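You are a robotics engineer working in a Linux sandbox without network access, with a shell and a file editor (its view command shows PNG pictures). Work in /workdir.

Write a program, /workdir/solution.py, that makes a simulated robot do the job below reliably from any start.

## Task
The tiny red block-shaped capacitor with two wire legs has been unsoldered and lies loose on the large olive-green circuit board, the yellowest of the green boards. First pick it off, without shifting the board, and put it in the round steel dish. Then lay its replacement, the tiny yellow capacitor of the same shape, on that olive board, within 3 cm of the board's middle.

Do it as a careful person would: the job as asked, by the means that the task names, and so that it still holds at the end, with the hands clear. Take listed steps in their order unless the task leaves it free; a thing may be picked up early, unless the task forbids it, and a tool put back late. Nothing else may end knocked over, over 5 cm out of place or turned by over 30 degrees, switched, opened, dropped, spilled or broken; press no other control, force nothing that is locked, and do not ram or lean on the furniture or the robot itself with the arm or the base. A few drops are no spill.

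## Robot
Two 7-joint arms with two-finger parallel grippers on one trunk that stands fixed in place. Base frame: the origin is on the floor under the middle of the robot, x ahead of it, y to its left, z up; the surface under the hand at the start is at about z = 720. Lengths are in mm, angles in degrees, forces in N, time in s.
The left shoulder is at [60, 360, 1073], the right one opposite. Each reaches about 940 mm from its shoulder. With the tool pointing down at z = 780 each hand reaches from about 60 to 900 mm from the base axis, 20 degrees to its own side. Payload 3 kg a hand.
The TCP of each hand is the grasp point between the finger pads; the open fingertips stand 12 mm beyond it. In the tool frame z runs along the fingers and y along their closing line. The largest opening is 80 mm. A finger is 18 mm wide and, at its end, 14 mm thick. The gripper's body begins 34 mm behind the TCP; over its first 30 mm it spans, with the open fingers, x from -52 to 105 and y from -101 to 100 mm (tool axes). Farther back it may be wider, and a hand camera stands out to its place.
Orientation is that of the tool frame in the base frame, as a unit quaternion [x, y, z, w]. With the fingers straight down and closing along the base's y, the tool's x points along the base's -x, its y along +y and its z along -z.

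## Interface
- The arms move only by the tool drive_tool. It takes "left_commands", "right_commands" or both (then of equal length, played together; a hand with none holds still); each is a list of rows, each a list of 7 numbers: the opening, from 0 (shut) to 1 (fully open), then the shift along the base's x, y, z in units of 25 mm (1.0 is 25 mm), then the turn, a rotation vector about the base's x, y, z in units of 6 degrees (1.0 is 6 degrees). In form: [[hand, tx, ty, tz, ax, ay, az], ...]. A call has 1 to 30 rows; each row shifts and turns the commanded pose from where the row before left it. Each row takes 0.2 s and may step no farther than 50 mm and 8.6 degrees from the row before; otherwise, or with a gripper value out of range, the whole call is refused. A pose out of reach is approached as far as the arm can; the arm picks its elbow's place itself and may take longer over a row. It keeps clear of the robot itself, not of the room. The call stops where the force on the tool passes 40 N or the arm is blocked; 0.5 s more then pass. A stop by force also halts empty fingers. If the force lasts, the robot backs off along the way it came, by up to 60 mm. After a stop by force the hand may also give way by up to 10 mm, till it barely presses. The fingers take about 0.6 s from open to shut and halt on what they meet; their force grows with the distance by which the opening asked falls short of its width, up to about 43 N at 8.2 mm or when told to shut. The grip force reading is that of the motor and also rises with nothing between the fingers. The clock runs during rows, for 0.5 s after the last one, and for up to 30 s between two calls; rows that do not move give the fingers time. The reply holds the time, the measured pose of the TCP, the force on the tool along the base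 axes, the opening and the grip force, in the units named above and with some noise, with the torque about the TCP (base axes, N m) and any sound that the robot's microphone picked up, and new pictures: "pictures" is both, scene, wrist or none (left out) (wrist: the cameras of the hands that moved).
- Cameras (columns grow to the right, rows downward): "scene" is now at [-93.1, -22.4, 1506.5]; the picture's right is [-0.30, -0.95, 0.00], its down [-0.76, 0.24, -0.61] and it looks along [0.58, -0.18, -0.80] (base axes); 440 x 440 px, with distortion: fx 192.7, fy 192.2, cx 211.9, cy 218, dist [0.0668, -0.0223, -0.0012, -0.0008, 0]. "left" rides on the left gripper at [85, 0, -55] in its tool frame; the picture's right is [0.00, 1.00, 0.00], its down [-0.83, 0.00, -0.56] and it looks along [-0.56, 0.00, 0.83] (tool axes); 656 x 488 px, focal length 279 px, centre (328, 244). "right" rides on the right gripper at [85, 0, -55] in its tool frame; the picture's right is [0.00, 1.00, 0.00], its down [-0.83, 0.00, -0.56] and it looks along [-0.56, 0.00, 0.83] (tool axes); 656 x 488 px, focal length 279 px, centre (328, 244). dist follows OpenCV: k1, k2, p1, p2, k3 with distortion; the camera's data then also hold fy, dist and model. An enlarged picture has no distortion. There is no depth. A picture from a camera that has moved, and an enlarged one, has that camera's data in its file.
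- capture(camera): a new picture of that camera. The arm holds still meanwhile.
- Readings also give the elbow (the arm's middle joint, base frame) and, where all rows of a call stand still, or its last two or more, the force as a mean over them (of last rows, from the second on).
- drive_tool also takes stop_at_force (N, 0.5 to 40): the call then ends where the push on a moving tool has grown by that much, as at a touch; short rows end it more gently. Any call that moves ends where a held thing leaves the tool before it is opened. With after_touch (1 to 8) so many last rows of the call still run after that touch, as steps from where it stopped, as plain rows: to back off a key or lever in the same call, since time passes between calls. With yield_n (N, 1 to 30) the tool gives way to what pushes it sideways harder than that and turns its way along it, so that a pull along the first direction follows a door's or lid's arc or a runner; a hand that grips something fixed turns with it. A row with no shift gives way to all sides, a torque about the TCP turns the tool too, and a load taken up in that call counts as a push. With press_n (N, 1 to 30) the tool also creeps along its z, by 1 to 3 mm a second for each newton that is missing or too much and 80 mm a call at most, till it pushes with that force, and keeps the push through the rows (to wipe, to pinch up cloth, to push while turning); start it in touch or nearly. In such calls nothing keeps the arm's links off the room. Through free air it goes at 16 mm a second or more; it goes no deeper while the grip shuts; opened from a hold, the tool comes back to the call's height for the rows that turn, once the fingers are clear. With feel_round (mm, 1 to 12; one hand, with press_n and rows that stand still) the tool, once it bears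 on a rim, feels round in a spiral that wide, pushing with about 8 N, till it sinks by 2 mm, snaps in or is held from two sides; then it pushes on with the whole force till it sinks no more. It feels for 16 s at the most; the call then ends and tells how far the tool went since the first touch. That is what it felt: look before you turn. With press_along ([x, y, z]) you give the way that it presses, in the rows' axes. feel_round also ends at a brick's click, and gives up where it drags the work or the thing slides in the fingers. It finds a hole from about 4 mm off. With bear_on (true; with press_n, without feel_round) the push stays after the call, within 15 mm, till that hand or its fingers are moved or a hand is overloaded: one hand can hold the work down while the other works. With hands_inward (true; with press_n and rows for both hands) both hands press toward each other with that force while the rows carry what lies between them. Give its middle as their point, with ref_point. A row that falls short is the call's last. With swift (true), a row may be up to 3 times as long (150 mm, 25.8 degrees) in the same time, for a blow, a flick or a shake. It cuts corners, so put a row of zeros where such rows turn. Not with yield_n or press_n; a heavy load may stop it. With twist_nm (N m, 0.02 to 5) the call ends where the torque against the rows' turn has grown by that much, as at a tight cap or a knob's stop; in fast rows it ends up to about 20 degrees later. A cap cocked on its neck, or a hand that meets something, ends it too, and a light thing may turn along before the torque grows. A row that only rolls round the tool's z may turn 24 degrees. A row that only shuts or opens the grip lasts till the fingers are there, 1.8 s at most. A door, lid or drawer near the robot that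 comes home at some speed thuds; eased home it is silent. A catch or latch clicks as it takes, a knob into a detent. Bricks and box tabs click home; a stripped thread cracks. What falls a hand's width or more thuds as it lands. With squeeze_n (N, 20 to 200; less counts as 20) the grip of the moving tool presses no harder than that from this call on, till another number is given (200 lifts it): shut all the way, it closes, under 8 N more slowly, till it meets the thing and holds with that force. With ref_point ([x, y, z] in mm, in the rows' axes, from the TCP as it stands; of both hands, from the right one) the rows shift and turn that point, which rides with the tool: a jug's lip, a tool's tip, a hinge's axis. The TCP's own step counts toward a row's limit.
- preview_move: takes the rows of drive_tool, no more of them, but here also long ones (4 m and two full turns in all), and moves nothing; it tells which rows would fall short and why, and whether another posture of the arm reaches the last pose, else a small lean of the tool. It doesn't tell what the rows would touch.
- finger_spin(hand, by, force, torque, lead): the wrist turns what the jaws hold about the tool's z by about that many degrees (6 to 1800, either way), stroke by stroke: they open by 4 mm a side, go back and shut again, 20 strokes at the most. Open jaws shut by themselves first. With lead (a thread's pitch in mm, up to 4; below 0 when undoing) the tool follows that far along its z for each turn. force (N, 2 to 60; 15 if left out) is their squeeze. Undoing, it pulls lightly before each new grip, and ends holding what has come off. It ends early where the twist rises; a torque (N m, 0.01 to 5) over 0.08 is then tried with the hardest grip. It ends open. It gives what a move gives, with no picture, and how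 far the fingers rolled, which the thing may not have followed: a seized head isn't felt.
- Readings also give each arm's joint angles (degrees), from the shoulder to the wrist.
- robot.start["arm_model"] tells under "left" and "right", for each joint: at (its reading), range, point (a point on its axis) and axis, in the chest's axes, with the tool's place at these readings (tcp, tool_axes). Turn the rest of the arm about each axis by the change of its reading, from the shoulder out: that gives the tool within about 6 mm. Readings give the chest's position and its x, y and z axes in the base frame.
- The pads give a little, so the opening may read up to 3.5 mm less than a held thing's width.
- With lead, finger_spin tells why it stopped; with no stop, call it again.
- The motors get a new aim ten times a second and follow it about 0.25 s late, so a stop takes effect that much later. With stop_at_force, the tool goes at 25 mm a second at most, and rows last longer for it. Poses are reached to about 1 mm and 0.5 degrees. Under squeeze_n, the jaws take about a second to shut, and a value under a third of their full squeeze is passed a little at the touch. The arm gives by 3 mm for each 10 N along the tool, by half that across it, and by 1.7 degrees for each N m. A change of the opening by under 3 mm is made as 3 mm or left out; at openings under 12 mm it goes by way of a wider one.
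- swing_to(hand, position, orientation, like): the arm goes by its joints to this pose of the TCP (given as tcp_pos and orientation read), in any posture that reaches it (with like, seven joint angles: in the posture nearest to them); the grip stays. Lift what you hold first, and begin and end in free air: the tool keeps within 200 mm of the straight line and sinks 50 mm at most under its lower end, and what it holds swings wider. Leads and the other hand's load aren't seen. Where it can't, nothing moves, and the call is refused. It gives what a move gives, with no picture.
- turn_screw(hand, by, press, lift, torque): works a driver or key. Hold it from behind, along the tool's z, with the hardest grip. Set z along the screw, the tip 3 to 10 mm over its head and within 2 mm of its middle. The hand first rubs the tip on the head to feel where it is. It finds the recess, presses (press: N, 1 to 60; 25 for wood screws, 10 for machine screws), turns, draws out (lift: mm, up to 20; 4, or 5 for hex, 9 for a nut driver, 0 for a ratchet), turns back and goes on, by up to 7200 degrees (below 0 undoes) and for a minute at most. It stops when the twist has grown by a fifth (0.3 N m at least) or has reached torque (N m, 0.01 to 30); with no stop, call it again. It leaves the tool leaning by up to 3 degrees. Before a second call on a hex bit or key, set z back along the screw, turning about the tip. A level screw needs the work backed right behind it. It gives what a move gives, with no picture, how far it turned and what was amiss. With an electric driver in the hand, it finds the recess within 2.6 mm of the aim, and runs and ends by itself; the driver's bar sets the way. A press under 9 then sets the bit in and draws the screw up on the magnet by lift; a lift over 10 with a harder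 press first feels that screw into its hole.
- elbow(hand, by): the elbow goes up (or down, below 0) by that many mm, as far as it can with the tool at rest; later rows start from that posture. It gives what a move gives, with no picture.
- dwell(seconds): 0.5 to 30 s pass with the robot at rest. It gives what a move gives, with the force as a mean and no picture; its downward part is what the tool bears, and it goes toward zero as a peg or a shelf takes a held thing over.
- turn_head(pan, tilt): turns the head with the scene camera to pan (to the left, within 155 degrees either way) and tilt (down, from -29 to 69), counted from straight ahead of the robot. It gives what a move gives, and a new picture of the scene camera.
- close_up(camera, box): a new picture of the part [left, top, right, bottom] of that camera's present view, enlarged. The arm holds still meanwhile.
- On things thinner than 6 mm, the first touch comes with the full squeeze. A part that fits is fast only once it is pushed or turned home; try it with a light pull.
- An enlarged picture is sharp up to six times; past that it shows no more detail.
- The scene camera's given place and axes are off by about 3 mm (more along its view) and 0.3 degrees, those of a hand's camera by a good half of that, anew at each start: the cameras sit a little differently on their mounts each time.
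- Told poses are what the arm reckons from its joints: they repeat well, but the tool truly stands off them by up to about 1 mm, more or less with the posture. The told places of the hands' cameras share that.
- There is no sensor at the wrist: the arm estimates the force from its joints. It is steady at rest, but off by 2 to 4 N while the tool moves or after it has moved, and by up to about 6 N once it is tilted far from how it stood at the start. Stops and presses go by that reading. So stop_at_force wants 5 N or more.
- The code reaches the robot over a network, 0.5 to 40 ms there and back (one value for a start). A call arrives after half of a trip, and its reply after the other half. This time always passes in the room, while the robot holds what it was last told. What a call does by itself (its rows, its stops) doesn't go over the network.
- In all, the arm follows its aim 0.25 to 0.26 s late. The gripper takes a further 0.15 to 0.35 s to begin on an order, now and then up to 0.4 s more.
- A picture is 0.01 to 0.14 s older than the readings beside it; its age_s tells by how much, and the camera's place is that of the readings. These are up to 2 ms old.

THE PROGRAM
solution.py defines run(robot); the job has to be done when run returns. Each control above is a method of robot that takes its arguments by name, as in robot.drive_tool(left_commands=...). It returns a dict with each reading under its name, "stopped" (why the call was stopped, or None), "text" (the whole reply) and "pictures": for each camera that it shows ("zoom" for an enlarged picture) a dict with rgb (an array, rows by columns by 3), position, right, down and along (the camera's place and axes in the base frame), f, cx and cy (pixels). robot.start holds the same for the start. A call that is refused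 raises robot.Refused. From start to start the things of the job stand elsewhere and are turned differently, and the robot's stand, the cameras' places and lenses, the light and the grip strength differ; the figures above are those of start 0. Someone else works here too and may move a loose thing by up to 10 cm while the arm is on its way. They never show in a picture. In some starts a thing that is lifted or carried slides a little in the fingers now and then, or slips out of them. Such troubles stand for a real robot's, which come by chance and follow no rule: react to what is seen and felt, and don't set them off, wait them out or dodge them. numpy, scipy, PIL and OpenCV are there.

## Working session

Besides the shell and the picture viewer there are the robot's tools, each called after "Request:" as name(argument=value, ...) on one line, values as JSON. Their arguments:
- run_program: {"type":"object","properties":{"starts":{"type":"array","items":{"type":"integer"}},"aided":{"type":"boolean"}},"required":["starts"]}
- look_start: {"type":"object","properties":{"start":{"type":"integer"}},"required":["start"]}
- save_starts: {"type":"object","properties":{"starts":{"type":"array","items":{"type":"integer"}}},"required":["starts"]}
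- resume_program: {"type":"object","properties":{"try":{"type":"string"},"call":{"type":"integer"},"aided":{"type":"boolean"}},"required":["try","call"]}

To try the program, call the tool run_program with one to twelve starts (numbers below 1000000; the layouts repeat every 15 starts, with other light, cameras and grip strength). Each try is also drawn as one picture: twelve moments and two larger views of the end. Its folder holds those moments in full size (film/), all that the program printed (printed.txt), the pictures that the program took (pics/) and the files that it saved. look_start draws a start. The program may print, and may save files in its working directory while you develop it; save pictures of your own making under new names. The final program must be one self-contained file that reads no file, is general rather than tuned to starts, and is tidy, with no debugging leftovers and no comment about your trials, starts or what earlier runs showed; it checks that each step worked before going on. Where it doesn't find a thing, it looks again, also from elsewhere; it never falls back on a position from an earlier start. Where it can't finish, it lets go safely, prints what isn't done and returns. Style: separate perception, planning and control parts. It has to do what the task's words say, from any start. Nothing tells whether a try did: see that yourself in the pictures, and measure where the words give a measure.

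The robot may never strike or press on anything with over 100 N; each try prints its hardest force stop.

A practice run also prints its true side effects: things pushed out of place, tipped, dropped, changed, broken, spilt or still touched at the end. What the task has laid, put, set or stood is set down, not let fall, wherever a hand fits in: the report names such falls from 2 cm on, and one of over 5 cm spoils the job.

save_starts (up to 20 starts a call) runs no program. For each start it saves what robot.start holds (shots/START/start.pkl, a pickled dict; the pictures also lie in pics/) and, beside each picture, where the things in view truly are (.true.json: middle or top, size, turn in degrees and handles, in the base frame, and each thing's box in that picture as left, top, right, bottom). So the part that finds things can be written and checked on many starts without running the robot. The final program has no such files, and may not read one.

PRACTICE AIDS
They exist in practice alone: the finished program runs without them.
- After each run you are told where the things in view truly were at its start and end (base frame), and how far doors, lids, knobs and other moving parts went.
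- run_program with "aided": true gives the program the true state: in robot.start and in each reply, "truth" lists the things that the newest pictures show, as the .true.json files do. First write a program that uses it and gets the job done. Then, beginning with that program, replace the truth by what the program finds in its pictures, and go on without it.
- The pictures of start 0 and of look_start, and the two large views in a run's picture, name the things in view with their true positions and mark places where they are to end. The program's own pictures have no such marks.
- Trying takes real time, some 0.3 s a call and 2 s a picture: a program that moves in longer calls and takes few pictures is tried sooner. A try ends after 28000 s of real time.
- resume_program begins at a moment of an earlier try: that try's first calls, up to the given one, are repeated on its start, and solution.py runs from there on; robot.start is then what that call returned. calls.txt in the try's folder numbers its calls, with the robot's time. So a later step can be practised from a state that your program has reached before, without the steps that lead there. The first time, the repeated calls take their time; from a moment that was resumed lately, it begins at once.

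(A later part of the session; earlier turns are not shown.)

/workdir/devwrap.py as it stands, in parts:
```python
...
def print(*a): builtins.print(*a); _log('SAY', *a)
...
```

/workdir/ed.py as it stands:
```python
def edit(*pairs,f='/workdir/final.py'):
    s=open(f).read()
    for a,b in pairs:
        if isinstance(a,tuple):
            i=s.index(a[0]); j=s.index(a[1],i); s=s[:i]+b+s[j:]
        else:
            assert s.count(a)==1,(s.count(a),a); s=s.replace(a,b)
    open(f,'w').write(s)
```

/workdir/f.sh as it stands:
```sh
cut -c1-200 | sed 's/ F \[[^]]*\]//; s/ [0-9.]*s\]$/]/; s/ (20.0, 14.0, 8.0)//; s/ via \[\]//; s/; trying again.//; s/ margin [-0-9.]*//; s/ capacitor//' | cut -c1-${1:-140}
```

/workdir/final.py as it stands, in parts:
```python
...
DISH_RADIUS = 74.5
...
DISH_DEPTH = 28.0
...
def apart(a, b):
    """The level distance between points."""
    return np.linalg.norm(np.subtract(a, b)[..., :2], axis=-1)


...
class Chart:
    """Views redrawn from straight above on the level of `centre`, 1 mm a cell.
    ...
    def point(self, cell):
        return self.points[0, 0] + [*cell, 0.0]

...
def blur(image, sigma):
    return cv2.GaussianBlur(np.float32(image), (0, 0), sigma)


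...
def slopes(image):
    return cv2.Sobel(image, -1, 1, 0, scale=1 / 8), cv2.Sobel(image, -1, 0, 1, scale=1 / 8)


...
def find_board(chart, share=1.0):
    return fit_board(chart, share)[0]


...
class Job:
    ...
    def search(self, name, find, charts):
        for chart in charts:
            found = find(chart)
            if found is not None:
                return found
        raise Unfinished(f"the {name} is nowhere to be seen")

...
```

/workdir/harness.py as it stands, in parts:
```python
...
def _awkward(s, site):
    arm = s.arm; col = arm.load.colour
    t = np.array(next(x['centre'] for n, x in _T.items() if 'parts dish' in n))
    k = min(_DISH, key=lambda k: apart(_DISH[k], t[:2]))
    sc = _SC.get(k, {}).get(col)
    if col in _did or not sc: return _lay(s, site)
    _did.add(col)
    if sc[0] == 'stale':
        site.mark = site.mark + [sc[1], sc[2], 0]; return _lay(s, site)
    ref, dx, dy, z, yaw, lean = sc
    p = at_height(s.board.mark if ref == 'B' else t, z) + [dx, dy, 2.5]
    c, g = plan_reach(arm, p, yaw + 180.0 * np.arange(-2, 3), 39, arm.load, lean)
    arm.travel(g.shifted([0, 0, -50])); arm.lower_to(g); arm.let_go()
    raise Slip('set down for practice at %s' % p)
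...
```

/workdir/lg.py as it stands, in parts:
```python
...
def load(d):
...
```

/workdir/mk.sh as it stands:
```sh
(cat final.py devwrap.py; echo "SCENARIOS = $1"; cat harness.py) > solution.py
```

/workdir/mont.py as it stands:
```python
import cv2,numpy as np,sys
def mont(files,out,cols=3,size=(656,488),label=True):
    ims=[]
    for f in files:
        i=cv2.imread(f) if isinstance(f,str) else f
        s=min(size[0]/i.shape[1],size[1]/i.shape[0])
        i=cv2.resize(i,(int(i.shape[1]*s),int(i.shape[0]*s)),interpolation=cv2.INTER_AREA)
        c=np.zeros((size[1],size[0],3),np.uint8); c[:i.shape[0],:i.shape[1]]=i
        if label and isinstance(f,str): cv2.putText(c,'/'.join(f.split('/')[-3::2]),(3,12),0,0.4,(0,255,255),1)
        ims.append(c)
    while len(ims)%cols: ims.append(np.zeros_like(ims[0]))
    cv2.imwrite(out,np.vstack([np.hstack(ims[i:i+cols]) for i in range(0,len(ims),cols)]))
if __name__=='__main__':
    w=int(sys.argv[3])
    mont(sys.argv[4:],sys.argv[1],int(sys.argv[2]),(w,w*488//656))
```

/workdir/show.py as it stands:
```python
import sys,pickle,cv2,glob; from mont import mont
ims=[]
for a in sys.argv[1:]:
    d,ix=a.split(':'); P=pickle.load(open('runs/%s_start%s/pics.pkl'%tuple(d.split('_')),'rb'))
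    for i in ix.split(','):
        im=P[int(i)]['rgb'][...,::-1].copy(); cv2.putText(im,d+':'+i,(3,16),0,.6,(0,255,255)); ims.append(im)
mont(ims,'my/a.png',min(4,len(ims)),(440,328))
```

```bash
cd /workdir && sed -n 362,762p final.py
```

```text
    """Where a chart differs from its prevailing colour by more than a shadow would."""
    tone = np.log(blur(chart.rgb, 1.0) + 0.08)
    tone -= np.median(tone[chart.seen], axis=0)
    odd = (np.ptp(tone, axis=2) > 0.45) | (tone.mean(2) > 0.7)
    return morph(odd & chart.seen, cv2.MORPH_OPEN, 5)


def likeness(views, centre):
    """For each cell round `centre`, how well the edges in two views agree on that level."""
    a, b = (np.dstack(slopes(np.log(blur(Chart([view], centre, 60).rgb, 0.8) + 0.08)))
            for view in views)
    return blur((2 * a * b).sum(2), 2.5) / (blur((a * a + b * b).sum(2), 2.5) + 0.01)


def raised_things(views, centre, spare=0.0):
    """A field that nears 1 where things stand out from a surface, by parallax or by colour.

    What lies within `spare` of the centre doesn't count.
    """
    a, b = (Chart([view], centre, 60) for view in views)
    off_level = (15 * blur((texture(a) - texture(b)) ** 2, 2.5) - 0.5).clip(0, 1)
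    higher = np.max([likeness(views, centre + height * UP) for height in range(6, 46, 2)], axis=0)
    layer = np.maximum(off_level * (4 * higher - 1.4).clip(0, 1), 0.5 * (clutter(a) & clutter(b)))
    return a.field(layer * (apart(a.points, centre) >= spare))


def sharp_things(view, centre):
    """A field that nears 1 on things that lie on bright steel, but not on its soft reflections."""
    grey = np.sqrt(view.rgb)
    edges = copy.copy(view)
    edges.rgb = blur(np.abs(blur(grey, 0.9) - 2 * blur(grey, 1.5) + blur(grey, 1.92)), 3)
    chart = Chart([edges], centre, 60)
    detail = chart.rgb.mean(2)
    floor = chart.seen & (apart(chart.points, centre) < 0.55 * DISH_RADIUS)
    low, high = np.percentile(detail[floor], [50, 96])
    layer = ((detail - low) / (high - low + 1e-6)).clip(0, 1) ** 2
    return chart.field(blur(np.where(chart.seen, layer, 0.1), 3))


# ------------------------------------------------------------------------------ planning

@dataclass
class Pose:
    """A pose of the TCP: fingers down, turned by `yaw` and leant about their closing line.

    The yaw is not wrapped, so it also tells which way round the wrist has turned.
    """
    point: np.ndarray
    yaw: float = 0.0
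    lean: float = 0.0

    @property
    def frame(self):
        return Rotation.from_euler("ZY", [self.yaw, 180 + self.lean], degrees=True).as_matrix()

    def shifted(self, in_tool):
        return replace(self, point=self.point + self.frame @ in_tool)

    def raised(self, by):
        return replace(self, point=self.point + by * UP)

    def no_lower_than(self, z):
        return self.raised(max(0.0, z - self.point[2]))

    def toward(self, other, share):
        return Pose(self.point + share * (other.point - self.point),
                    self.yaw + share * (other.yaw - self.yaw),
                    self.lean + share * (other.lean - self.lean))


@dataclass
class Site:
    """Where a part is to be laid."""
    name: str
    find: Callable          # finds `mark` in a chart
    mark: np.ndarray
    depth: float            # of the surface under the mark
    play: float             # how far off the middle a part may be aimed
    tolerance: float        # how far off the middle it may end
    most_lean: int
    wants_flat: bool
    crowding: Callable      # a field of what lies there, from a near view and the middle
    relief: Callable        # heights over the mark at offsets from it

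    @property
    def middle(self):
        return self.mark - self.depth * UP

    def holds(self, part, views):
        """Whether the views in which a part was measured show it lying in its place here."""
        mark = self.find(Chart(views, at_height(part.centre, self.mark[2]), 200), share=0.85)
        return (mark is not None and apart(part.centre, mark) < self.tolerance
                and (part.flat or not self.wants_flat)
                and self.middle[2] - 6 < part.foot[2] < self.mark[2] + 4)


def dish_relief(offsets):
    return np.interp(apart(offsets, 0), DISH_RADIUS + np.array([-17, -5, 2]), [-DISH_DEPTH, 0, 0],
                     right=-np.inf)


def board_relief(axes, offsets):
    inside = np.abs(offsets[..., :2] @ axes.T) < np.array(BOARD_SIZE) / 2 + 1
    return np.where(inside.all(-1), 0, -np.inf)


def hand_shape(opening):
    """Points on the fingers, which flare above their pads, and under the gripper's body."""
    fingers = [[x, side * (opening / 2 + share * (15 + 0.8 * max(0, -5 - z))), z]
               for x, side, share in itertools.product((-10, 10), (-1, 1), (0, 0.5, 1))
               for z in (11, 0, -10, -17, -23, -30)]
    body = itertools.product((-52, 0, 52, 105), range(-100, 101, 25), [-34])
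    return np.array([*fingers, *body])


def intrusion(pose, shape, relief):
    """The share of the hand's points that a pose puts inside the board, the dish or the bench."""
    points = pose.point + shape @ pose.frame.T
    return np.mean(points[:, 2] < relief(points) - 2)


def hidden(pose, point, relief):
    """The share of a capacitor's spot that the board or the dish hides from the hand's camera."""
    ring = point + [[12 * np.cos(a), 12 * np.sin(a), 0] for a in np.arange(8) * np.pi / 4]
    ring[:, 2] = relief(ring) + 6
    rays = np.linspace(ring, pose.shifted(HAND_CAMERA).point, 60)
    return np.mean((rays[..., 2] < relief(rays)).any(0))


def shoulder(side):
    return np.array([60.0, 360.0 * SIDES[side], 1073.0])


def bearing(side, point):
    return heading(point - shoulder(side))


def stretch(side, pose):
    """How far from its shoulder the arm has to hold its wrist."""
    fingers = pose.frame[:, 2]
    wrist = pose.point - 207 * fingers - shoulder(side)
    return np.hypot(np.linalg.norm(np.cross(wrist, fingers)) - 88, wrist @ fingers)


def strain(side, pose):
    """How awkward a pose, with the way up from it, is for an arm; infinite if out of reach."""
    roll = SIDES[side] * (pose.yaw - bearing(side, pose.point))
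    if not -190 <= roll <= 100:
        return np.inf
    near, far = sorted(stretch(side, p) for p in (pose, pose.no_lower_than(TRAVEL_HEIGHT)))
    if near < 225 or far > 717:
        return np.inf
    return pose.lean + 0.03 * abs(roll) + 0.6 * max(0, far - 700) + 0.3 * max(0, 260 - near)


def cheapest(options):
    """The (cost, choice) of least cost."""
    return min(options, key=lambda option: option[0], default=(np.inf, None))


def yaws(side, point):
    return bearing(side, point) + SIDES[side] * np.arange(-180, 91, 15)


def pose_over(point, yaw, lean, load=None):
    """The pose in which the fingers, with the load (a Part in their frame), just reach a point."""
    pose = Pose(point, yaw, lean)
    down = -pose.frame[2]
    hang, middle = (FINGERTIPS @ down).max(), np.array([9 * down[0], 0, 9.5])
    if load:
        hang, middle = max(hang, load.extent(down), load.leg_extent(down)), load.centre
    return replace(pose, point=at_height(pose.shifted(-middle).point, point[2] + hang))


def footprint(yaw, opening):
    """Level offsets that cover the fingers' ends and what lies between them."""
    reach = opening / 2 + 16
    grid = itertools.product(np.linspace(-12, 12, 9), np.linspace(-reach, reach, 21), [0.0])
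    return np.array(list(grid)) @ Pose(None, yaw).frame.T


def plan_reach(arm, point, turns=None, most_lean=39, load=None, wanted_lean=0, hindrance=None):
    """(cost, pose) of the arm's easiest way to reach down to a point."""
    def cost(pose):
        effort = arm.effort(pose) + 2 * max(0, wanted_lean - pose.lean)
        return effort + hindrance(pose) if hindrance and np.isfinite(effort) else effort

    poses = (pose_over(point, yaw, lean, load) for lean in range(0, most_lean + 1, 3)
             for yaw in (yaws(arm.side, point) if turns is None else turns))
    return cheapest((cost(pose), pose) for pose in poses)


def plan_travel(arm, goal):
    """Poses on the way to the goal, drawn in where turning the hand would overstretch the arm."""
    vias = []
    for via in (arm.pose.toward(goal, share) for share in (0.25, 0.5, 0.75)):
        inward = at_height(shoulder(arm.side) - via.point, 0) / apart(shoulder(arm.side), via.point)
        excess = stretch(arm.side, via) - 700
        if excess > 0 and abs(goal.yaw - arm.pose.yaw) > 20:
            vias.append(replace(via, point=via.point + excess * inward))
    return [*vias, goal]


def plan_look(arm, point, relief):
    """(cost, poses) of two places side by side from which a hand's camera looks down on a point."""
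    pairs = ([Pose(point, yaw, lean).shifted([0, aside, -150]) for aside in (-40, 40)]
             for yaw in yaws(arm.side, point) for lean in range(0, 50, 7))
    return cheapest((max(arm.effort(pose) + 60 * hidden(pose, point, relief) for pose in pair),
                     pair) for pair in pairs)


def plan_close_look(arm, grip):
    """Two poses from which to measure a part on the way down to its grip."""
    aside = min((grip.shifted([0, y, -60]) for y in (-45, 45)),
                key=lambda pose: abs(stretch(arm.side, pose) - 480))
    return aside, grip.shifted([0, 0, -45])


def grip_point(part):
    """How far down the fingertips go."""
    return at_height(part.centre, max(part.foot[2] + 1.5, part.centre[2] - 5))


def opening_for(part, pose):
    closing = pose.frame[:, 1]
    return part.extent(closing) + part.extent(-closing) + 10


def plan_grip(arm, part, crowding, relief):
    """(cost, pose) of the best grip: by the ends, where no legs are, and clear of other things.

    In a grip from the legs' side the fingers lean, so that one edge dips between the legs.
    """
    def hindrance(shape, pose):
        return 400 * np.sqrt(intrusion(pose, shape, relief)) + 15 * hidden(pose, part.foot, relief)

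    options = []
    for axis, size in zip(part.axes, part.size):
        slope = abs(np.degrees(np.arcsin(axis[2].clip(-1, 1))))
        if slope > 45:
            continue
        dislike, lean = [(0, 0), (30, 15), (10, 0)][PART_SIZE.index(size)]
        for askew, aside in itertools.product((0, -10, 10, -20, 20), (0, -6, 6)):
            tips = Pose(grip_point(part), heading(axis) - 90 + askew).shifted([aside, 0, 0])
            opening = opening_for(part, tips)
            cost, pose = plan_reach(arm, tips.point, tips.yaw + 180.0 * np.arange(-2, 3),
                                    wanted_lean=lean,
                                    hindrance=partial(hindrance, hand_shape(opening)))
            cost += 400 * crowding(tips.point + footprint(tips.yaw, opening)).mean()
            options.append((cost + dislike + slope + 3 * abs(askew) + 5 * abs(aside), pose))
    return cheapest(options)


def settled(exact, rough, levels):
    """A closely measured part at the mean height of both measurements and of a level it lies on."""
    feet = [z for z in (exact.foot[2], rough.foot[2], *levels) if abs(z - exact.foot[2]) < 3.5]
    return replace(exact, centre=exact.centre + (np.mean(feet) - exact.foot[2]) * UP)


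def refine_grip(grip, rough, exact):
    """The grip planned for a roughly measured part, moved onto the closely measured one."""
    turn = (heading(exact.axes[0]) - heading(rough.axes[0]) + 45) % 90 - 45
    return Pose(grip.point + grip_point(exact) - grip_point(rough), grip.yaw + turn, grip.lean)


def plan_hover(arm, site, height):
    """(cost, pose) that holds the load over a site; at a hollow one, so that the camera sees in."""
    aim = replace(arm.load, centre=arm.load.centre + [15 if site.depth else 0, 0, 0])
    return plan_reach(arm, at_height(site.mark, height), None, site.most_lean, aim)


def plan_release(arm, site, crowding):
    """(cost, pose) that brings the load just over a free spot near the middle of a site.

    A load that stood on edge is tipped so far that it comes to lie flat.
    """
    lean = arm.taken_at.lean + 36 if site.wants_flat and not arm.load.flat else 0
    steps = np.linspace(-site.play, site.play, 17)
    offsets = np.array([[x, y, 0] for x in steps for y in steps if np.hypot(x, y) <= site.play])
    spots = site.middle + offsets + 2.5 * UP
    options = []
    for yaw in yaws(arm.side, site.middle):
        covered = spots[:, None] + footprint(yaw, arm.width + 8)
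        costs = 1500 * crowding(covered).mean(1) + apart(covered, site.middle).max(1)
        cost, pose = plan_reach(arm, spots[costs.argmin()], [yaw], site.most_lean, arm.load, lean)
        options.append((cost + costs.min(), pose))
    return cheapest(options)


def plan_lift(start, z, crowding):
    """Poses up to a height; over bare bench they slant inward, away from the bench's edges."""
    top = start.no_lower_than(z)
    inward = at_height(BENCH - start.point, 0) / max(apart(BENCH, start.point), 1)
    ahead = start.point + np.outer([60, 80], inward)
    if z - start.point[2] < 30 or crowding(ahead).max() > 0.2:
        return [top]
    return [start.raised(12), replace(top, point=top.point + 40 * inward)]


def plan_route(arm, goal, crowding):
    """Poses on a short way to the goal that runs over bare bench, where there is any."""
    start = arm.pose
    if apart(start.point, goal.point) < 120:
        return [goal]
    across = np.cross(UP, goal.point - start.point) / apart(start.point, goal.point)
    bounds = np.array([start.point, goal.point, BENCH + [0, 220, 0], BENCH - [0, 220, 0]])
    thirds = [start.toward(goal, share) for share in (1 / 3, 2 / 3)]
    options = []
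    for swerves in itertools.product(range(-160, 161, 20), repeat=2):
        vias = [replace(pose, point=(pose.point + by * across).clip(bounds.min(0), bounds.max(0)))
                for pose, by in zip(thirds, swerves)]
        if all(np.isfinite(strain(arm.side, via)) for via in vias):
            corners = np.array([pose.point for pose in (start, *vias, goal)])
            crowd = crowding(np.linspace(corners[:-1], corners[1:], 25)).mean(0)
            options.append((apart(corners[:-1], corners[1:]) @ (1 + 8 * crowd), vias))
    return [*(cheapest(options)[1] or []), goal]


# ------------------------------------------------------------------------------- control

class Arm:
    """One arm with its gripper and its camera."""

    def __init__(self, robot, side, failures):
        self.robot, self.side = robot, side
        self.readings = robot.start
        self.rest = Pose(np.array([420.0, 560.0 * SIDES[side], 1020.0]))
        self.opening = FULLY_OPEN
        self.camera_shift = np.zeros(3)
        self.load = None            # the Part in the fingers, in the tool's frame
        self.taken_at = None        # the pose in which it was gripped
        self.failures = failures    # poses that did not work out, for either arm

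    @property
    def width(self):
        return self.readings[f"{self.side}_width"]

    @property
    def tcp(self):
        return np.array(self.readings[f"{self.side}_tcp_pos"])

    @property
    def frame(self):
        return Rotation.from_quat(self.readings[f"{self.side}_orientation"]).as_matrix()

    @property
    def joints(self):
        return self.readings[f"{self.side}_joint angles"]

    @property
    def twisted(self):
        """Whether the upper arm has turned far about its own axis."""
        return abs(self.joints[2]) > 65

    @property
    def pose(self):
        yaw = np.degrees(np.arctan2(-self.frame[0, 1], self.frame[1, 1]))
        about = bearing(self.side, self.tcp) + SIDES[self.side] * self.joints[6]
        return Pose(self.tcp, about + (yaw - about + 180) % 360 - 180,
                    np.degrees(np.arcsin(self.frame[2, 0])))

    def effort(self, pose):
        """The cost of a pose: its strain, and more if it is like one that failed."""
        alike = np.cos(np.radians([pose.yaw - bad.yaw for bad in self.failures
                                   if apart(bad.point, pose.point) < 90]))
        return strain(self.side, pose) + np.sum(50 * alike ** 2 + 20 * (alike > 0.7))

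    def look(self):
        view = self._view(self.robot.capture(camera=self.side)["pictures"][self.side])
        view.clear[1] = view.project(self.tcp + self.frame @ FINGERTIPS[0])[1]
        return view

    def look_closely(self, view, point):
        reply = self.robot.close_up(camera=self.side, box=view.box(point, 30))
        return self._view(reply["pictures"]["zoom"])

    def _view(self, picture):
        return View(picture, self.frame @ self.camera_shift)

    def drive(self, steps, **limits):
        """Play steps of shift and turn; tell whether the robot stopped them."""
        for first in range(0, len(steps), 30):
            rows = [[self.opening / FULLY_OPEN, *map(float, step)] for step in steps[first:][:30]]
            self.readings = self.robot.drive_tool(**{f"{self.side}_commands": rows}, **limits)
            stopped = self.readings["stopped"]
            if self.load and (self.width < 4 or "left the tool" in str(stopped)):
                self.let_go()
                raise Slip("it slipped out of the fingers")
            if stopped:
                return True
        return False

    def glide(self, goals, pace, **limits):
        """Go through poses at `pace` mm a row; tell whether the robot stopped on the way."""
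        start, frame, steps = self.pose, self.frame, []
        for goal in goals:
            shift = goal.point - start.point
            turn = np.hypot(goal.yaw - start.yaw, goal.lean - start.lean)
            count = int(np.ceil(max(np.linalg.norm(shift) / pace, turn / 7, 1)))
            for row in range(count):
                before, frame = frame, start.toward(goal, (row + 1) / count).frame
```

```bash
cd /workdir && grep -v 'camera_shift' runs/013_start5/log.txt | sh f.sh 150 | sed -n 14,110p
```

```text
18.6 find_dish [ 379. -326.  762.] [#10]
18.6 fit_board [812.3 -16.1 740. ] [#10]
28.6 glide left [784.7  30.4 900.5] -192 14 err [-0.9  0.6 -0.9] w 79.9 j [   6   53   28   72  -34   49 -150] d 662 [#10]
30.0 glide left [768.7 -48.  900.5] -192 14 err [-0.  -0.9  0.2] w 79.9 j [  14   59   28   61  -34   54 -147] d 685 [#11]
30.0 find_surface [812.3 -16.1 756.2] [#12]
30.0 fit_board [803.7  -8.  756.2] [#12]
32.5 glide left [805.   36.  910.1] -206 7 err [ 0.6  1.9 -0.2] w 79.9 j [   7   62   32   52  -30   65 -172] d 701 [#12]
32.5 find_spots [[765.0, -8.0], [774.0, 121.0], [883.0, -80.0], [646.0, -45.0]] [#13]
39.3 glide left [746.1 -43.5 911.2] -28 0 via [[785.0, 20.0], [762.0, 4.0], [746.0, -15.0]] err [-0.5 -1.2 -2.1] w 79.9 j [27 61  7 46 -6 73  5] d 709
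39.3 find_spots [[762.0, -8.0], [749.0, 108.0], [876.0, -87.0]] [#14]
40.9 glide left [783.2  27.5 911.2] -28 0 err [ 0.  -0.3  0.5] w 79.9 j [22 61  7 46 -6 73 -1] d 709 [#15]
40.9 fit_part red [762.7  -8.5 759.2] yaw -2 tilt 2 foot 755.0 res 0.07 ERR [-0.3  0.5  0.2] [#17]
40.9 find_dish None [#17]
40.9 holds False [#17]
40.9 plan_grip left 17 [782.7  36.5 768.5] -92 0 [#17]
40.9 plan_grip right 54 [782.5  36.6 770.4] 178 15 [#17]
45.2 glide left [737.7  38.  830. ] -92 0 err [0.8 0.  0.7] w 30.2 j [ 13  55  19  72 -19  56 -57] d 663 [#17]
46.2 glide left [737.7  38.  828.5] -92 0 err [-0.3  0.3 -0.8] w 30.2 j [ 12  56  19  72 -19  56 -58] d 663 [#17]
46.2 SAY The red: it is not where it was seen
47.5 glide left [737.4  38.3 830. ] -92 -0 err [ 0.1 -0.1  0. ] w 30.2 j [ 12  55  19  72 -19  56 -58] d 663 [#19]
50.8 glide left [742.8  30.8 908.1] -178 7 err [-0.3 -0.7 -0.3] w 30.2 j [   4   50   32   77  -33   56 -135] d 649 [#19]
50.8 find_spots [[764.0, -7.0], [768.0, 127.0], [693.0, 177.0]] [#20]
52.1 glide left [743.5  31.8 908.1] -178 7 err [-0.   0.4 -0.1] w 30.2 j [   4   50   32   77  -33   56 -135] d 649 [#20]
52.1 find_spots [[763.0, -8.0]] [#21]
53.7 glide left [746.9 -48.1 908.1] -178 7 err [-0.1 -0.3 -0.3] w 30.2 j [  15   60   31   57  -33   65 -134] d 691 [#22]
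53.7 fit_part red [763.5  -8.2 760.5] yaw 0 tilt 1 foot 756.4 res 0.06 ERR [0.5 0.8 1.5] [#24]
53.7 find_dish None [#24]
53.7 holds False [#24]
53.7 plan_grip left 50 [763.3  -8.2 771.8] -180 15 [#24]
53.7 plan_grip right 50 [763.3  -8.2 771.8] 180 15 [#24]
56.9 glide left [747.7  36.8 830. ] -180 15 err [0.4 0.3 0.7] w 24.3 j [   6   53   26   83  -42   39 -129] d 629 [#24]
57.8 glide left [747.7  36.8 829.8] -180 15 err [-0.6  0.2  0. ] w 24.3 j [   5   53   26   83  -42   40 -130] d 629 [#24]
59.2 glide left [751.6  -8.2 815.3] -180 15 err [ 0.3 -0.7 -0. ] w 24.3 j [  11   59   25   73  -42   43 -128] d 655 [#26]
59.2 fit_part red [763.5  -8.4 760. ] yaw -179 tilt 2 foot 755.7 res 0.06 ERR [0.5 0.6 1. ] [#28]
60.7 glide left [751.6  -8.6 815.3] -179 15 err [0.4 0.  0.2] w 24.3 j [  11   59   25   73  -42   43 -128] d 656 [#28]
65.6 glide left [762.3  -8.4 775.4] -179 15 err [ 0.1  0.  -0.4] w 24.3 j [  13   66   24   67  -42   43 -129] d 671 [#28]
66.8 glide left [763.3  -8.4 771.6] -179 15 err [0.2 0.1 0. ] w 24.3 j [  13   66   24   66  -42   43 -129] d 673 [#28]
66.8 lower_to 0.2 [#28]
67.9 set_opening 0 -> 13.2 [#28]
67.9 grip [-2.9  0.  11. ] [#28]
69.1 glide left [763.5  -8.4 787.9] -179 15 err [-0.2  0.1  0.2] w 13.2 j [  13   64   24   67  -41   44 -129] d 671 [#28]
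69.1 plan_route  [#28]
74.2 glide left [ 354.3 -244.9  787.9] -64 0 via [[627.0, -87.0], [491.0, -166.0]] err [-1.1 -0.4 -0. ] w 13.2 j [ 50  46  16  96 -18  40  11] d 590 [
74.2 find_dish None [#29]
75.8 glide left [ 353.2 -245.3  830. ] -65 0 err [0.4 0.  0.6] w 13.2 j [ 48  41  18  98 -16  44  10] d 586 [#29]
77.1   !! ['heard: thud', 'stopped in row 4 (left hand): the held thing left the tool; the commanded pose is now the measured one']
78.4 set_opening 16 -> 15.9 [#29]
78.4 SAY The red: it slipped out of the fingers
79.9 glide left [ 276.5 -267.5  890. ] -68 0 err [-0.3  0.1  0.1] w 15.9 j [ 52  34  21 100 -16  48  13] d 576 [#29]
79.9 find_spots [[310.0, -282.0]] [#30]
81.9 glide left [ 272.7 -296.2  890. ] -69 0 err [0.3 0.  0.5] w 15.9 j [ 40  44  39  92 -32  56  21] d 602 [#30]
81.9 find_spots [[307.0, -282.0]] [#31]
83.4 glide left [ 347.3 -267.2  890. ] -69 0 err [ 0.1 -0.4 -0.4] w 15.9 j [ 34  44  38  92 -31  56  14] d 602 [#32]
83.4 fit_part red [ 317.  -288.6  724.2] yaw 3 tilt 2 foot 720.0 res 0.14 ERR [-0.9  0.4  0.2] [#34]
83.4 find_dish [ 386.  -318.6  762. ] [#34]
83.4 holds False [#34]
83.4 plan_grip left 226 [ 317.  -288.6  733.5] -87 0 [#34]
83.4 plan_grip right 239 [ 317.3 -288.6  735.7] 3 18 [#34]
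86.5 glide left [ 272.1 -290.9  830. ] -87 0 err [-0.4  0.1  0.3] w 30.0 j [ 41  50  38  93 -37  51   6] d 598 [#34]
87.7 glide left [ 272.1 -290.9  793.5] -87 0 err [-0.1 -0.3 -0.3] w 30.0 j [ 42  53  36  92 -39  48   7] d 601 [#34]
89.0 glide left [ 317.  -288.6  778.5] -87 0 err [0.2 0.7 0.1] w 30.0 j [ 40  57  35  87 -40  49   3] d 616 [#36]
89.0 fit_part red [ 317.1 -288.9  724.1] yaw -178 tilt 2 foot 719.9 res 0.08 ERR [-0.8  0.1  0.1] [#38]
90.4 glide left [ 317.1 -288.9  778.6] -88 0 err [ 0.   0.2 -0.1] w 30.0 j [ 40  57  36  87 -40  49   2] d 616 [#38]
93.1   !! ['stopped in row 11 (left hand): the force on the tool changed by as much as was asked; the commanded pose now l']
93.1 glide left [ 317.1 -288.9  737.5] -88 0 err [ 0.8 -1.2 24. ] w 30.0 j [ 40  59  35  85 -40  49   2] d 623 [#38]
94.1 glide left [ 317.9 -290.1  762.5] -87 0 err [-0.9  1.   0. ] w 30.0 j [ 41  59  34  86 -41  48   2] d 621 [#38]
94.1 lower_to 29.0 [#38]
94.1 SAY The red: the fingers met something on the way down
96.0 glide left [ 317.  -289.1  830. ] -87 0 err [ 0.5 -0.4  0.1] w 30.0 j [ 38  52  38  88 -37  53   1] d 612 [#38]
99.6 glide left [ 321.6 -328.4  874.2] 7 0 err [-0.6 -0.2 -0.3] w 30.0 j [ 52  49  23  77 -20  58  86] d 648 [#38]
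99.6 find_spots [[317.0, -289.0]] [#39]
101.0 glide left [ 322.1 -328.9  874.2] 7 0 err [ 0.4 -0.2 -0.3] w 30.0 j [ 53  49  23  78 -21  58  87] d 649 [#39]
101.0 find_spots [[317.0, -289.0]] [#40]
102.5 glide left [ 312.9 -249.4  874.2] 7 0 err [-0.1  0.7  0. ] w 30.0 j [ 46  36  24 102 -19  47  86] d 572 [#41]
102.5 fit_part red [ 317.5 -289.4  723.4] yaw 1 tilt 6 foot 718.6 res 0.35 ERR [-0.3 -0.4 -0.6] [#43]
102.5 find_dish [ 383.5 -319.4  762. ] [#43]
102.5 holds False [#43]
102.5 plan_grip left 205 [ 317.5 -289.4  732.6] -179 3 [#43]
102.5 plan_grip right 218 [ 317.9 -289.4  734.6] 1 21 [#43]
109.8 glide left [ 313.8 -244.5  830. ] -179 3 err [-1.   0.5  0.9] w 24.0 j [ 25  51  50 101 -53  53 -81] d 565 [#43]
110.9 glide left [ 313.8 -244.5  792.5] -179 3 err [ 0.3  0.6 -0.5] w 24.0 j [ 26  56  48  99 -56  51 -79] d 569 [#43]
110.9 SAY The red: it is not where it was seen
112.6 glide left [ 314.1 -243.9  830. ] -179 3 err [-0.7  0.3  0.6] w 24.0 j [ 24  52  50 100 -53  53 -81] d 564 [#45]
113.8   !! ['left hand out of reach, approached as far as the arm can: row 3 (row 3: the arm would meet the other arm; shor']
113.8 glide left [ 222.8 -284.   846.3] -158 35 err [54.9 23.  -9. ] w 24.0 j [ 36  47  44 100 -60  57 -61] d 605 [#45]
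114.5   !! ['left hand out of reach, approached as far as the arm can: row 1 (row 1: the arm would meet the other arm; shor']
114.5 glide left [ 222.8 -284.   846.3] -158 35 err [54.5 23.3 -9.3] w 24.0 j [ 36  47  44 100 -60  57 -61] d 605 [#45]
114.5 SAY The red: the arm did not get where it was sent
121.3 glide left [ 412.3 -294.9  846.3] 22 35 via [[342.0, -271.0], [367.0, -263.0]] err [-0.4 -0.1 -0.7] w 24.0 j [30 66 40 65 -3 66 76] d 681 [#45]
121.3 find_spots [] [#46]
122.7 glide left [ 412.3 -294.9  846.3] 22 35 err [ 0.1  0.3 -0.2] w 24.0 j [30 66 40 64 -3 67 76] d 681 [#46]
122.7 find_spots [] [#47]
125.6 glide left [415.4  47.2 915.7] 13 21 err [0.2 0.2 0.1] w 24.0 j [-16  13  53 132   6  54  46] d 438 [#47]
128.1 park left [ 419.7  560.4 1020.1] j [-30 -20   1 148   0  52 -30] [#47]
129.2 find_spots [[308.0, -294.0], [700.0, -451.0], [766.0, -309.0], [761.0, 121.0], [777.0, 133.0], [888.0, -313.0]] [#52]
136.7 glide left [ 301.7 -333.9  873.4] -9 0 err [-0.8 -0.2  0.7] w 24.0 j [ 44  54  39  77 -35  61  79] d 647 [#52]
136.7 find_spots [[320.0, -290.0]] [#53]
```

```bash
cd /workdir && python show.py 013_5:29,31,32,38 && tail -5 runs/013_start5/printed.txt
```

```text
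The red capacitor: it slipped out of the fingers; trying again.
The red capacitor: the fingers met something on the way down; trying again.
The red capacitor: it is not where it was seen; trying again.
The red capacitor: the arm did not get where it was sent; trying again.
Not done: the red capacitor into the dish and the yellow capacitor onto the board (the red capacitor is nowhere to be seen).
```

View /workdir/my/a.png

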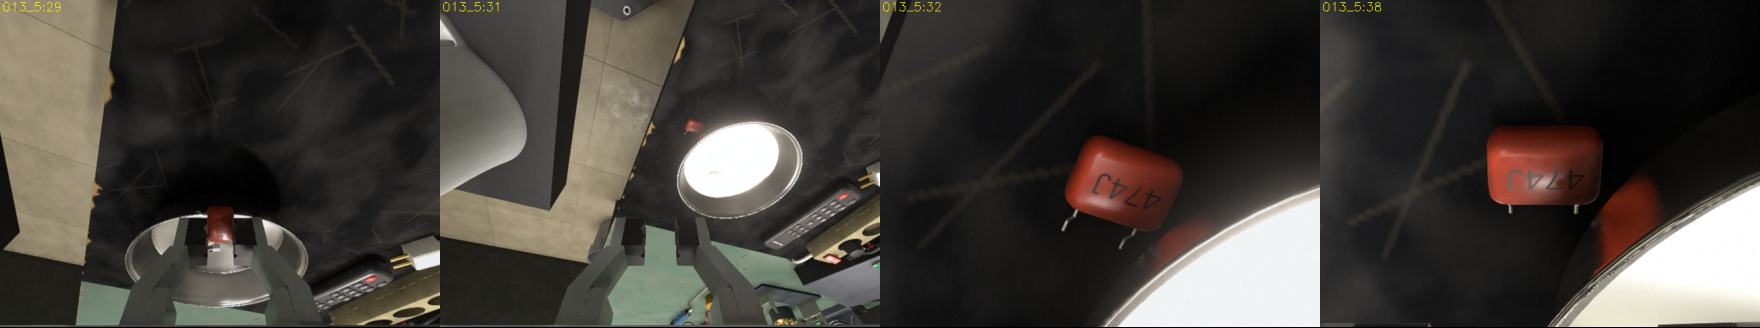

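```bash
cd /workdir && cat lg.py; grep -n "arm did not" -B8 runs/013_start8/log.txt | sh f.sh 170; grep -n "plan_release" -A12 runs/013_start8/log.txt | tail -14 | sh f.sh 150; tail -8 runs/013_start8/log.txt | sh f.sh 150
```

```text
import pickle,sys,re,glob,numpy as np,cv2
from final import *
from mont import mont
np.set_printoptions(precision=1,suppress=True)
def load(d):
    P=pickle.load(open(d+'/pics.pkl','rb'))
    L=open(d+'/log.txt').read().split('\n')
    sh=[np.array(re.search(r'\[(.*?)\]',l)[1].split(),float) for l in L if ' camera_shift' in l]
    sh={'left':np.median(sh[:3],0),'right':np.median(sh[3:],0)}
    def V(k):
        p=P[k]; s=p['tag'][0]
        if s not in sh: return View(p)
        F=Rotation.from_quat(p['st'][s+'_orientation']).as_matrix()
        v=View(p,F@sh[s])
        if p['tag'][1]=='capture': v.clear[1]=v.project(np.array(p['st'][s+'_tcp_pos'])+F@FINGERTIPS[0])[1]
        return v
    return P,L,V
def pairs(pat):
    for d in sorted(glob.glob(pat)):
        P,L,V=load(d)
        for i,l in enumerate(L):
            if ' holds ' in l:
                f=[x for x in L[:i] if 'fit_part' in x][-1]
                n=int(re.search(r'#(\d+)',f)[1]); c=np.array(re.search(r'\[(.*?)\]',f)[1].split(),float); c[2]=float(re.search(r'foot (\S+)',f)[1]); yaw=float(re.search(r'yaw (\S+)',f)[1])
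                yield d[5:],f.split()[2],[V(n-3),V(n-1)],c,yaw
121-143.5 glide left [753.7  -7.6 792.3] -28 0 via [[587.0, 90.0], [666.0, 32.0]] err [ 0.4 -0.3  0.4] w 19.6 j [32 68 -7 52  7 60 -3] d 701 [#51]
122-143.5 fit_board [753.6  -7.5 755.2] [#52]
123-144.5 check_load [ 0. -0.  7.] [#53]
124-144.5 plan_release left 72 [750.8 -10.5 777.6] -133 36 [#53]
125-146.0   !! ['left hand out of reach, approached as far as the arm can: row 4 (row 4: the arm is stretched; short by 1.0 mm ']
126-146.0 glide left [743.3 -18.6 792.7] -133 36 err [7.1 9.6 0.3] w 19.6 j [ 30  80  -5  28   3  78 -18] d 683 [#53]
127-146.7   !! ['left hand out of reach, approached as far as the arm can: row 1 (row 1: the arm is stretched; short by 1.0 mm ']
128-146.7 glide left [743.3 -18.6 792.7] -133 36 err [ 5.6 10.   0.5] w 19.6 j [ 30  77  -4  33   2  76 -19] d 683 [#53]
129:146.7 SAY The yellow: the arm did not get where it was sent
134-149.8 check_load [ 0. -0.  7.] [#55]
135:149.8 plan_release left 78 [749.8  -5.5 777.6] -208 36 [#55]
136-155.7 glide left [740.2  -0.4 792.5] -208 36 err [ 0.9  0.5 -0.7] w 19.6 j [  17   56    7   88  -54    0 -135] d 600 [#55]
137-157.8 glide left [747.7  -4.4 780.8] -208 36 err [-0.1 -0.   0.5] w 19.6 j [  16   58    8   85  -53    2 -137] d 611 [#55]
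138-159.2 glide left [749.8  -5.5 777.6] -208 36 err [-0.6 -0.  -0.2] w 19.6 j [  16   59    9   84  -53    2 -138] d 615 [#55]
139-159.2 lower_to 0.6 [#55]
140-160.5 set_opening 28 -> 27.6 [#55]
141-162.3 glide left [749.2  -5.4 830. ] -208 36 err [0.4 0.  0.4] w 27.6 j [  12   53   14   89  -52    6 -140] d 601 [#55]
142-168.2 glide left [722.  -34.7 910.2] -43 0 via [[724.0, -25.0]] err [1.  1.  1.4] w 27.6 j [ 32  52  -2  62   2  66 -13] d 684 [#55]
143-168.2 find_spots [[746.0, 1.0], [743.0, 98.0]] [#56]
144-169.7 glide left [718.6 -28.9 910.2] -43 0 err [-0.2 -0.1  0. ] w 27.6 j [ 32  50  -2  66   2  64 -13] d 678 [#56]
145-169.7 find_spots [[746.0, 1.0]] [#57]
146-171.3 glide left [772.8  29.9 910.2] -43 0 err [-0.1  0.1 -0.2] w 27.6 j [ 26  57  -2  54   2  69 -19] d 699 [#58]
147-171.3 fit_part yellow [745.5   0.5 760. ] yaw 61 tilt 0 foot 755.9 res 0.06 ERR [-0.   0.4  1. ] [#60]
169.7 find_spots [[746.0, 1.0]] [#57]
171.3 glide left [772.8  29.9 910.2] -43 0 err [-0.1  0.1 -0.2] w 27.6 j [ 26  57  -2  54   2  69 -19] d 699 [#58]
171.3 fit_part yellow [745.5   0.5 760. ] yaw 61 tilt 0 foot 755.9 res 0.06 ERR [-0.   0.4  1. ] [#60]
171.3 fit_board [753.9  -7.3 755.2] [#60]
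171.3 holds True [#60]
171.3 SAY Done: the red lies in the dish, the yellow one on the board's middle.
174.1 glide left [631.6 242.  954. ] -26 -0 err [ 0.2 -0.1 -0.1] w 27.6 j [ 20  14  -8 118   2  48 -16] d 503 [#60]
177.0 park left [ 420.6  558.8 1020.2] j [-30 -20   1 148   0  52 -29] [#60]
```

```bash
cd /workdir && cat > t30.py <<'E'
from lg import *
import final
def score(chart):
    dx, dy = slopes(blur(np.sqrt(chart.rgb.mean(2)), 0.8))
    edges = (dx + 1j * dy) ** 2 / (dx ** 2 + dy ** 2 + 0.012 ** 2) * chart.seen
    steps = np.arange(-round(DISH_RADIUS) - 6, round(DISH_RADIUS) + 7)
    spokes = steps + 1j * steps[:, None]
    ring = np.exp(-0.5 * ((np.abs(spokes) - DISH_RADIUS) / 1.5) ** 2)
    ring = ring / ring.sum() * np.exp(2j * np.angle(spokes))
    cover = sum(cv2.filter2D(np.float32(half(edges)), -1, np.float32(half(ring)),
                             borderType=cv2.BORDER_CONSTANT) for half in (np.real, np.imag))
    _, best, _, cell = cv2.minMaxLoc(cover)
    c2=cover.copy(); cv2.circle(c2,cell,25,0,-1)
    return round(best,2), chart.point(cell), round(float(c2.max()),2)
P,L,V=load('runs/013_start5')
v=V(29); m=np.array([349,-234,762.])
print(score(Chart([v],m,200))); v.clear=v.size-1.; c=Chart([v],m,200); print(score(c))
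ims=[np.uint8(c.rgb[...,::-1]*255)]
for d in sorted(glob.glob('runs/01[0-3]_start*')):
    try: P,L,V=load(d)
    except Exception as e: continue
    for i,l in enumerate(L):
        if 'find_dish' in l and 'glide' in L[i-1] and 'plan_route' in L[i-2] and 'None' not in l:
            n=int(re.search(r'#(\d+)',l)[1]); m=np.array(re.search(r'\[(.*?)\]',l)[1].split(),float)
            v=V(n); a=score(Chart([v],m,200)); v.clear=v.size-1.; c=Chart([v],m,200); b=score(c)
            print(d[5:],a[0],a[2],b[0],b[1]-m,b[2])
            if len(ims)<4: ims.append(np.uint8(c.rgb[...,::-1]*255))
mont(ims,'my/a.png',4,(400,400))
E
python t30.py
```

```text
(0.13, array([ 357., -223.,  762.]), 0.11)
(0.51, array([ 385., -318.,  762.]), 0.18)
010_start35 0.43 0.15 0.66 [0. 0. 0.] 0.25
010_start36 0.46 0.18 0.58 [1. 0. 0.] 0.17
010_start37 0.35 0.13 0.53 [ 1. -1.  0.] 0.25
010_start37 0.44 0.15 0.64 [0. 0. 0.] 0.23
010_start39 0.41 0.18 0.65 [0. 0. 0.] 0.2
010_start42 0.42 0.17 0.55 [1. 0. 0.] 0.2
010_start48 0.42 0.13 0.6 [ 0. -1.  0.] 0.19
010_start51 0.43 0.14 0.59 [0. 0. 0.] 0.15
010_start51 0.42 0.15 0.59 [0. 1. 0.] 0.16
011_start0 0.43 0.19 0.6 [0. 1. 0.] 0.19
011_start1 0.45 0.14 0.64 [0. 0. 0.] 0.26
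011_start1 0.44 0.13 0.64 [0. 0. 0.] 0.25
011_start2 0.45 0.17 0.63 [ 1. -1.  0.] 0.2
011_start3 0.42 0.17 0.52 [2. 2. 0.] 0.18
011_start4 0.43 0.16 0.63 [0. 0. 0.] 0.19
011_start7 0.41 0.14 0.59 [ 1. -1.  0.] 0.22
012_start0 0.42 0.16 0.59 [0. 1. 0.] 0.24
012_start11 0.37 0.17 0.5 [0. 0. 0.] 0.19
012_start2 0.39 0.18 0.48 [0. 1. 0.] 0.21
013_start10 0.45 0.15 0.56 [0. 1. 0.] 0.19
013_start14 0.43 0.17 0.63 [ 2. -1.  0.] 0.17
013_start8 0.32 0.16 0.32 [0. 0. 0.] 0.19
013_start8 0.45 0.14 0.63 [0. 0. 0.] 0.23
```

View /workdir/my/a.png

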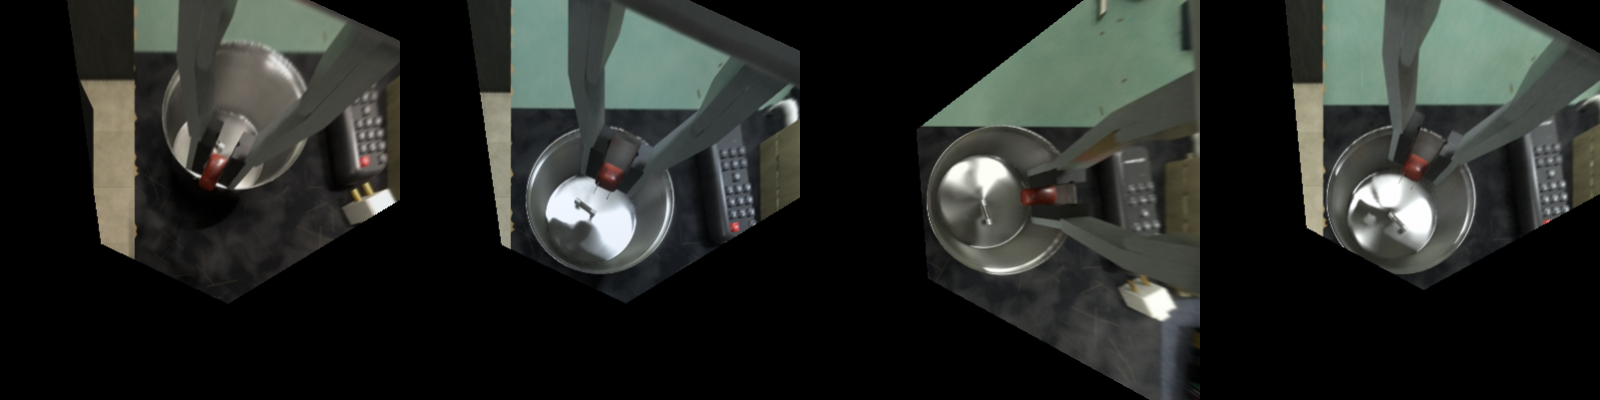

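```bash
cd /workdir && cp final.py final_v3.py && python - <<'E'
from ed import edit
edit(
('''    def scale(self, point):''','''    def with_fingers(self):
        """The same view with the strip that the fingers reach into."""
        whole = copy.copy(self)
        whole.clear = self.size - 1.0
        return whole

    def scale(self, point):'''),
('''    def holds(self, part, views):''','''    def sight(self, view):
        """The mark as a hand's camera sees it from close above, or None."""
        marks = (self.find(Chart([seen], self.mark, 200), share)
                 for seen, share in ((view, 0.45), (view.with_fingers(), 0.6)))
        return next((mark for mark in marks if mark is not None), None)

    def holds(self, part, views):'''),
('''site.mark, site.find(Chart([view], site.mark, 200), share=0.45)''','''site.mark, site.sight(view)'''),
(('def dish_relief','def board_relief'),'''def dish_relief(offsets):
    """The dish's inside; what lies under its flared wall is not in it."""
    radius = apart(offsets, 0)
    inside = radius < DISH_RADIUS + 2 + 0.25 * offsets[..., 2].clip(max=0)
    heights = np.interp(radius - DISH_RADIUS, [-17, -5], [-DISH_DEPTH, 0])
    return np.where(inside, heights, -np.inf)


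'''))
E
cat > t31.py <<'E'
from lg import *
for d in sorted(glob.glob('runs/01[0-3]_start*')):
    try: P,L,V=load(d)
    except Exception as e: continue
    for i,l in enumerate(L):
        if 'fit_board' in l and 'glide' in L[i-1] and 'plan_route' in L[i-2]:
            n=int(re.search(r'#(\d+)',l)[1]); m=np.array(re.search(r'\[(.*?)\]',L[i-1])[1].split(),float); m[2]=755.5
            v=V(n); print(d[5:],m[:2],find_board(Chart([v],m,200),.45),find_board(Chart([v.with_fingers()],m,200),.6))
E
python t31.py
```

```text
012_start0 [802.1  40.6] [803.2  41.5 755.5] [804.2  41.3 755.5]
012_start11 [754.6  -8.1] [760.1 -11.  755.5] [760.1 -11.  755.5]
012_start2 [752.7  40.5] [752.6  40.6 755.5] [752.6  40.6 755.5]
013_start10 [753.5  -8.7] [753.4  -8.6 755.5] [753.2  -9.6 755.5]
013_start14 [749.9  41.1] [752.7  40.6 755.5] [752.5  39.6 755.5]
013_start8 [753.7  -7.6] [753.6  -7.5 755.5] [752.6  -7.3 755.5]
013_start8 [753.6  -7.5] [753.5  -7.4 755.5] [753.7  -6.4 755.5]
```

```bash
cd /workdir && sed -i 's/yaw + 180.0 \* np.arange(-2, 3), 39/yaw + (360.0 if lean else 180.0) * np.arange(-2, 3), 39/' harness.py && sh mk.sh "{5:{'red':('stale',-30,92),'yellow':('stale',-60,70)},7:{'red':('D',-49,58,720,130,27),'yellow':('stale',-90,-30)},3:{'red':('D',-78,0,720,180,27),'yellow':('stale',10,-95)},8:{'red':('stale',80,50)}}" && python -c "import solution"
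```

```text
(no output)
```

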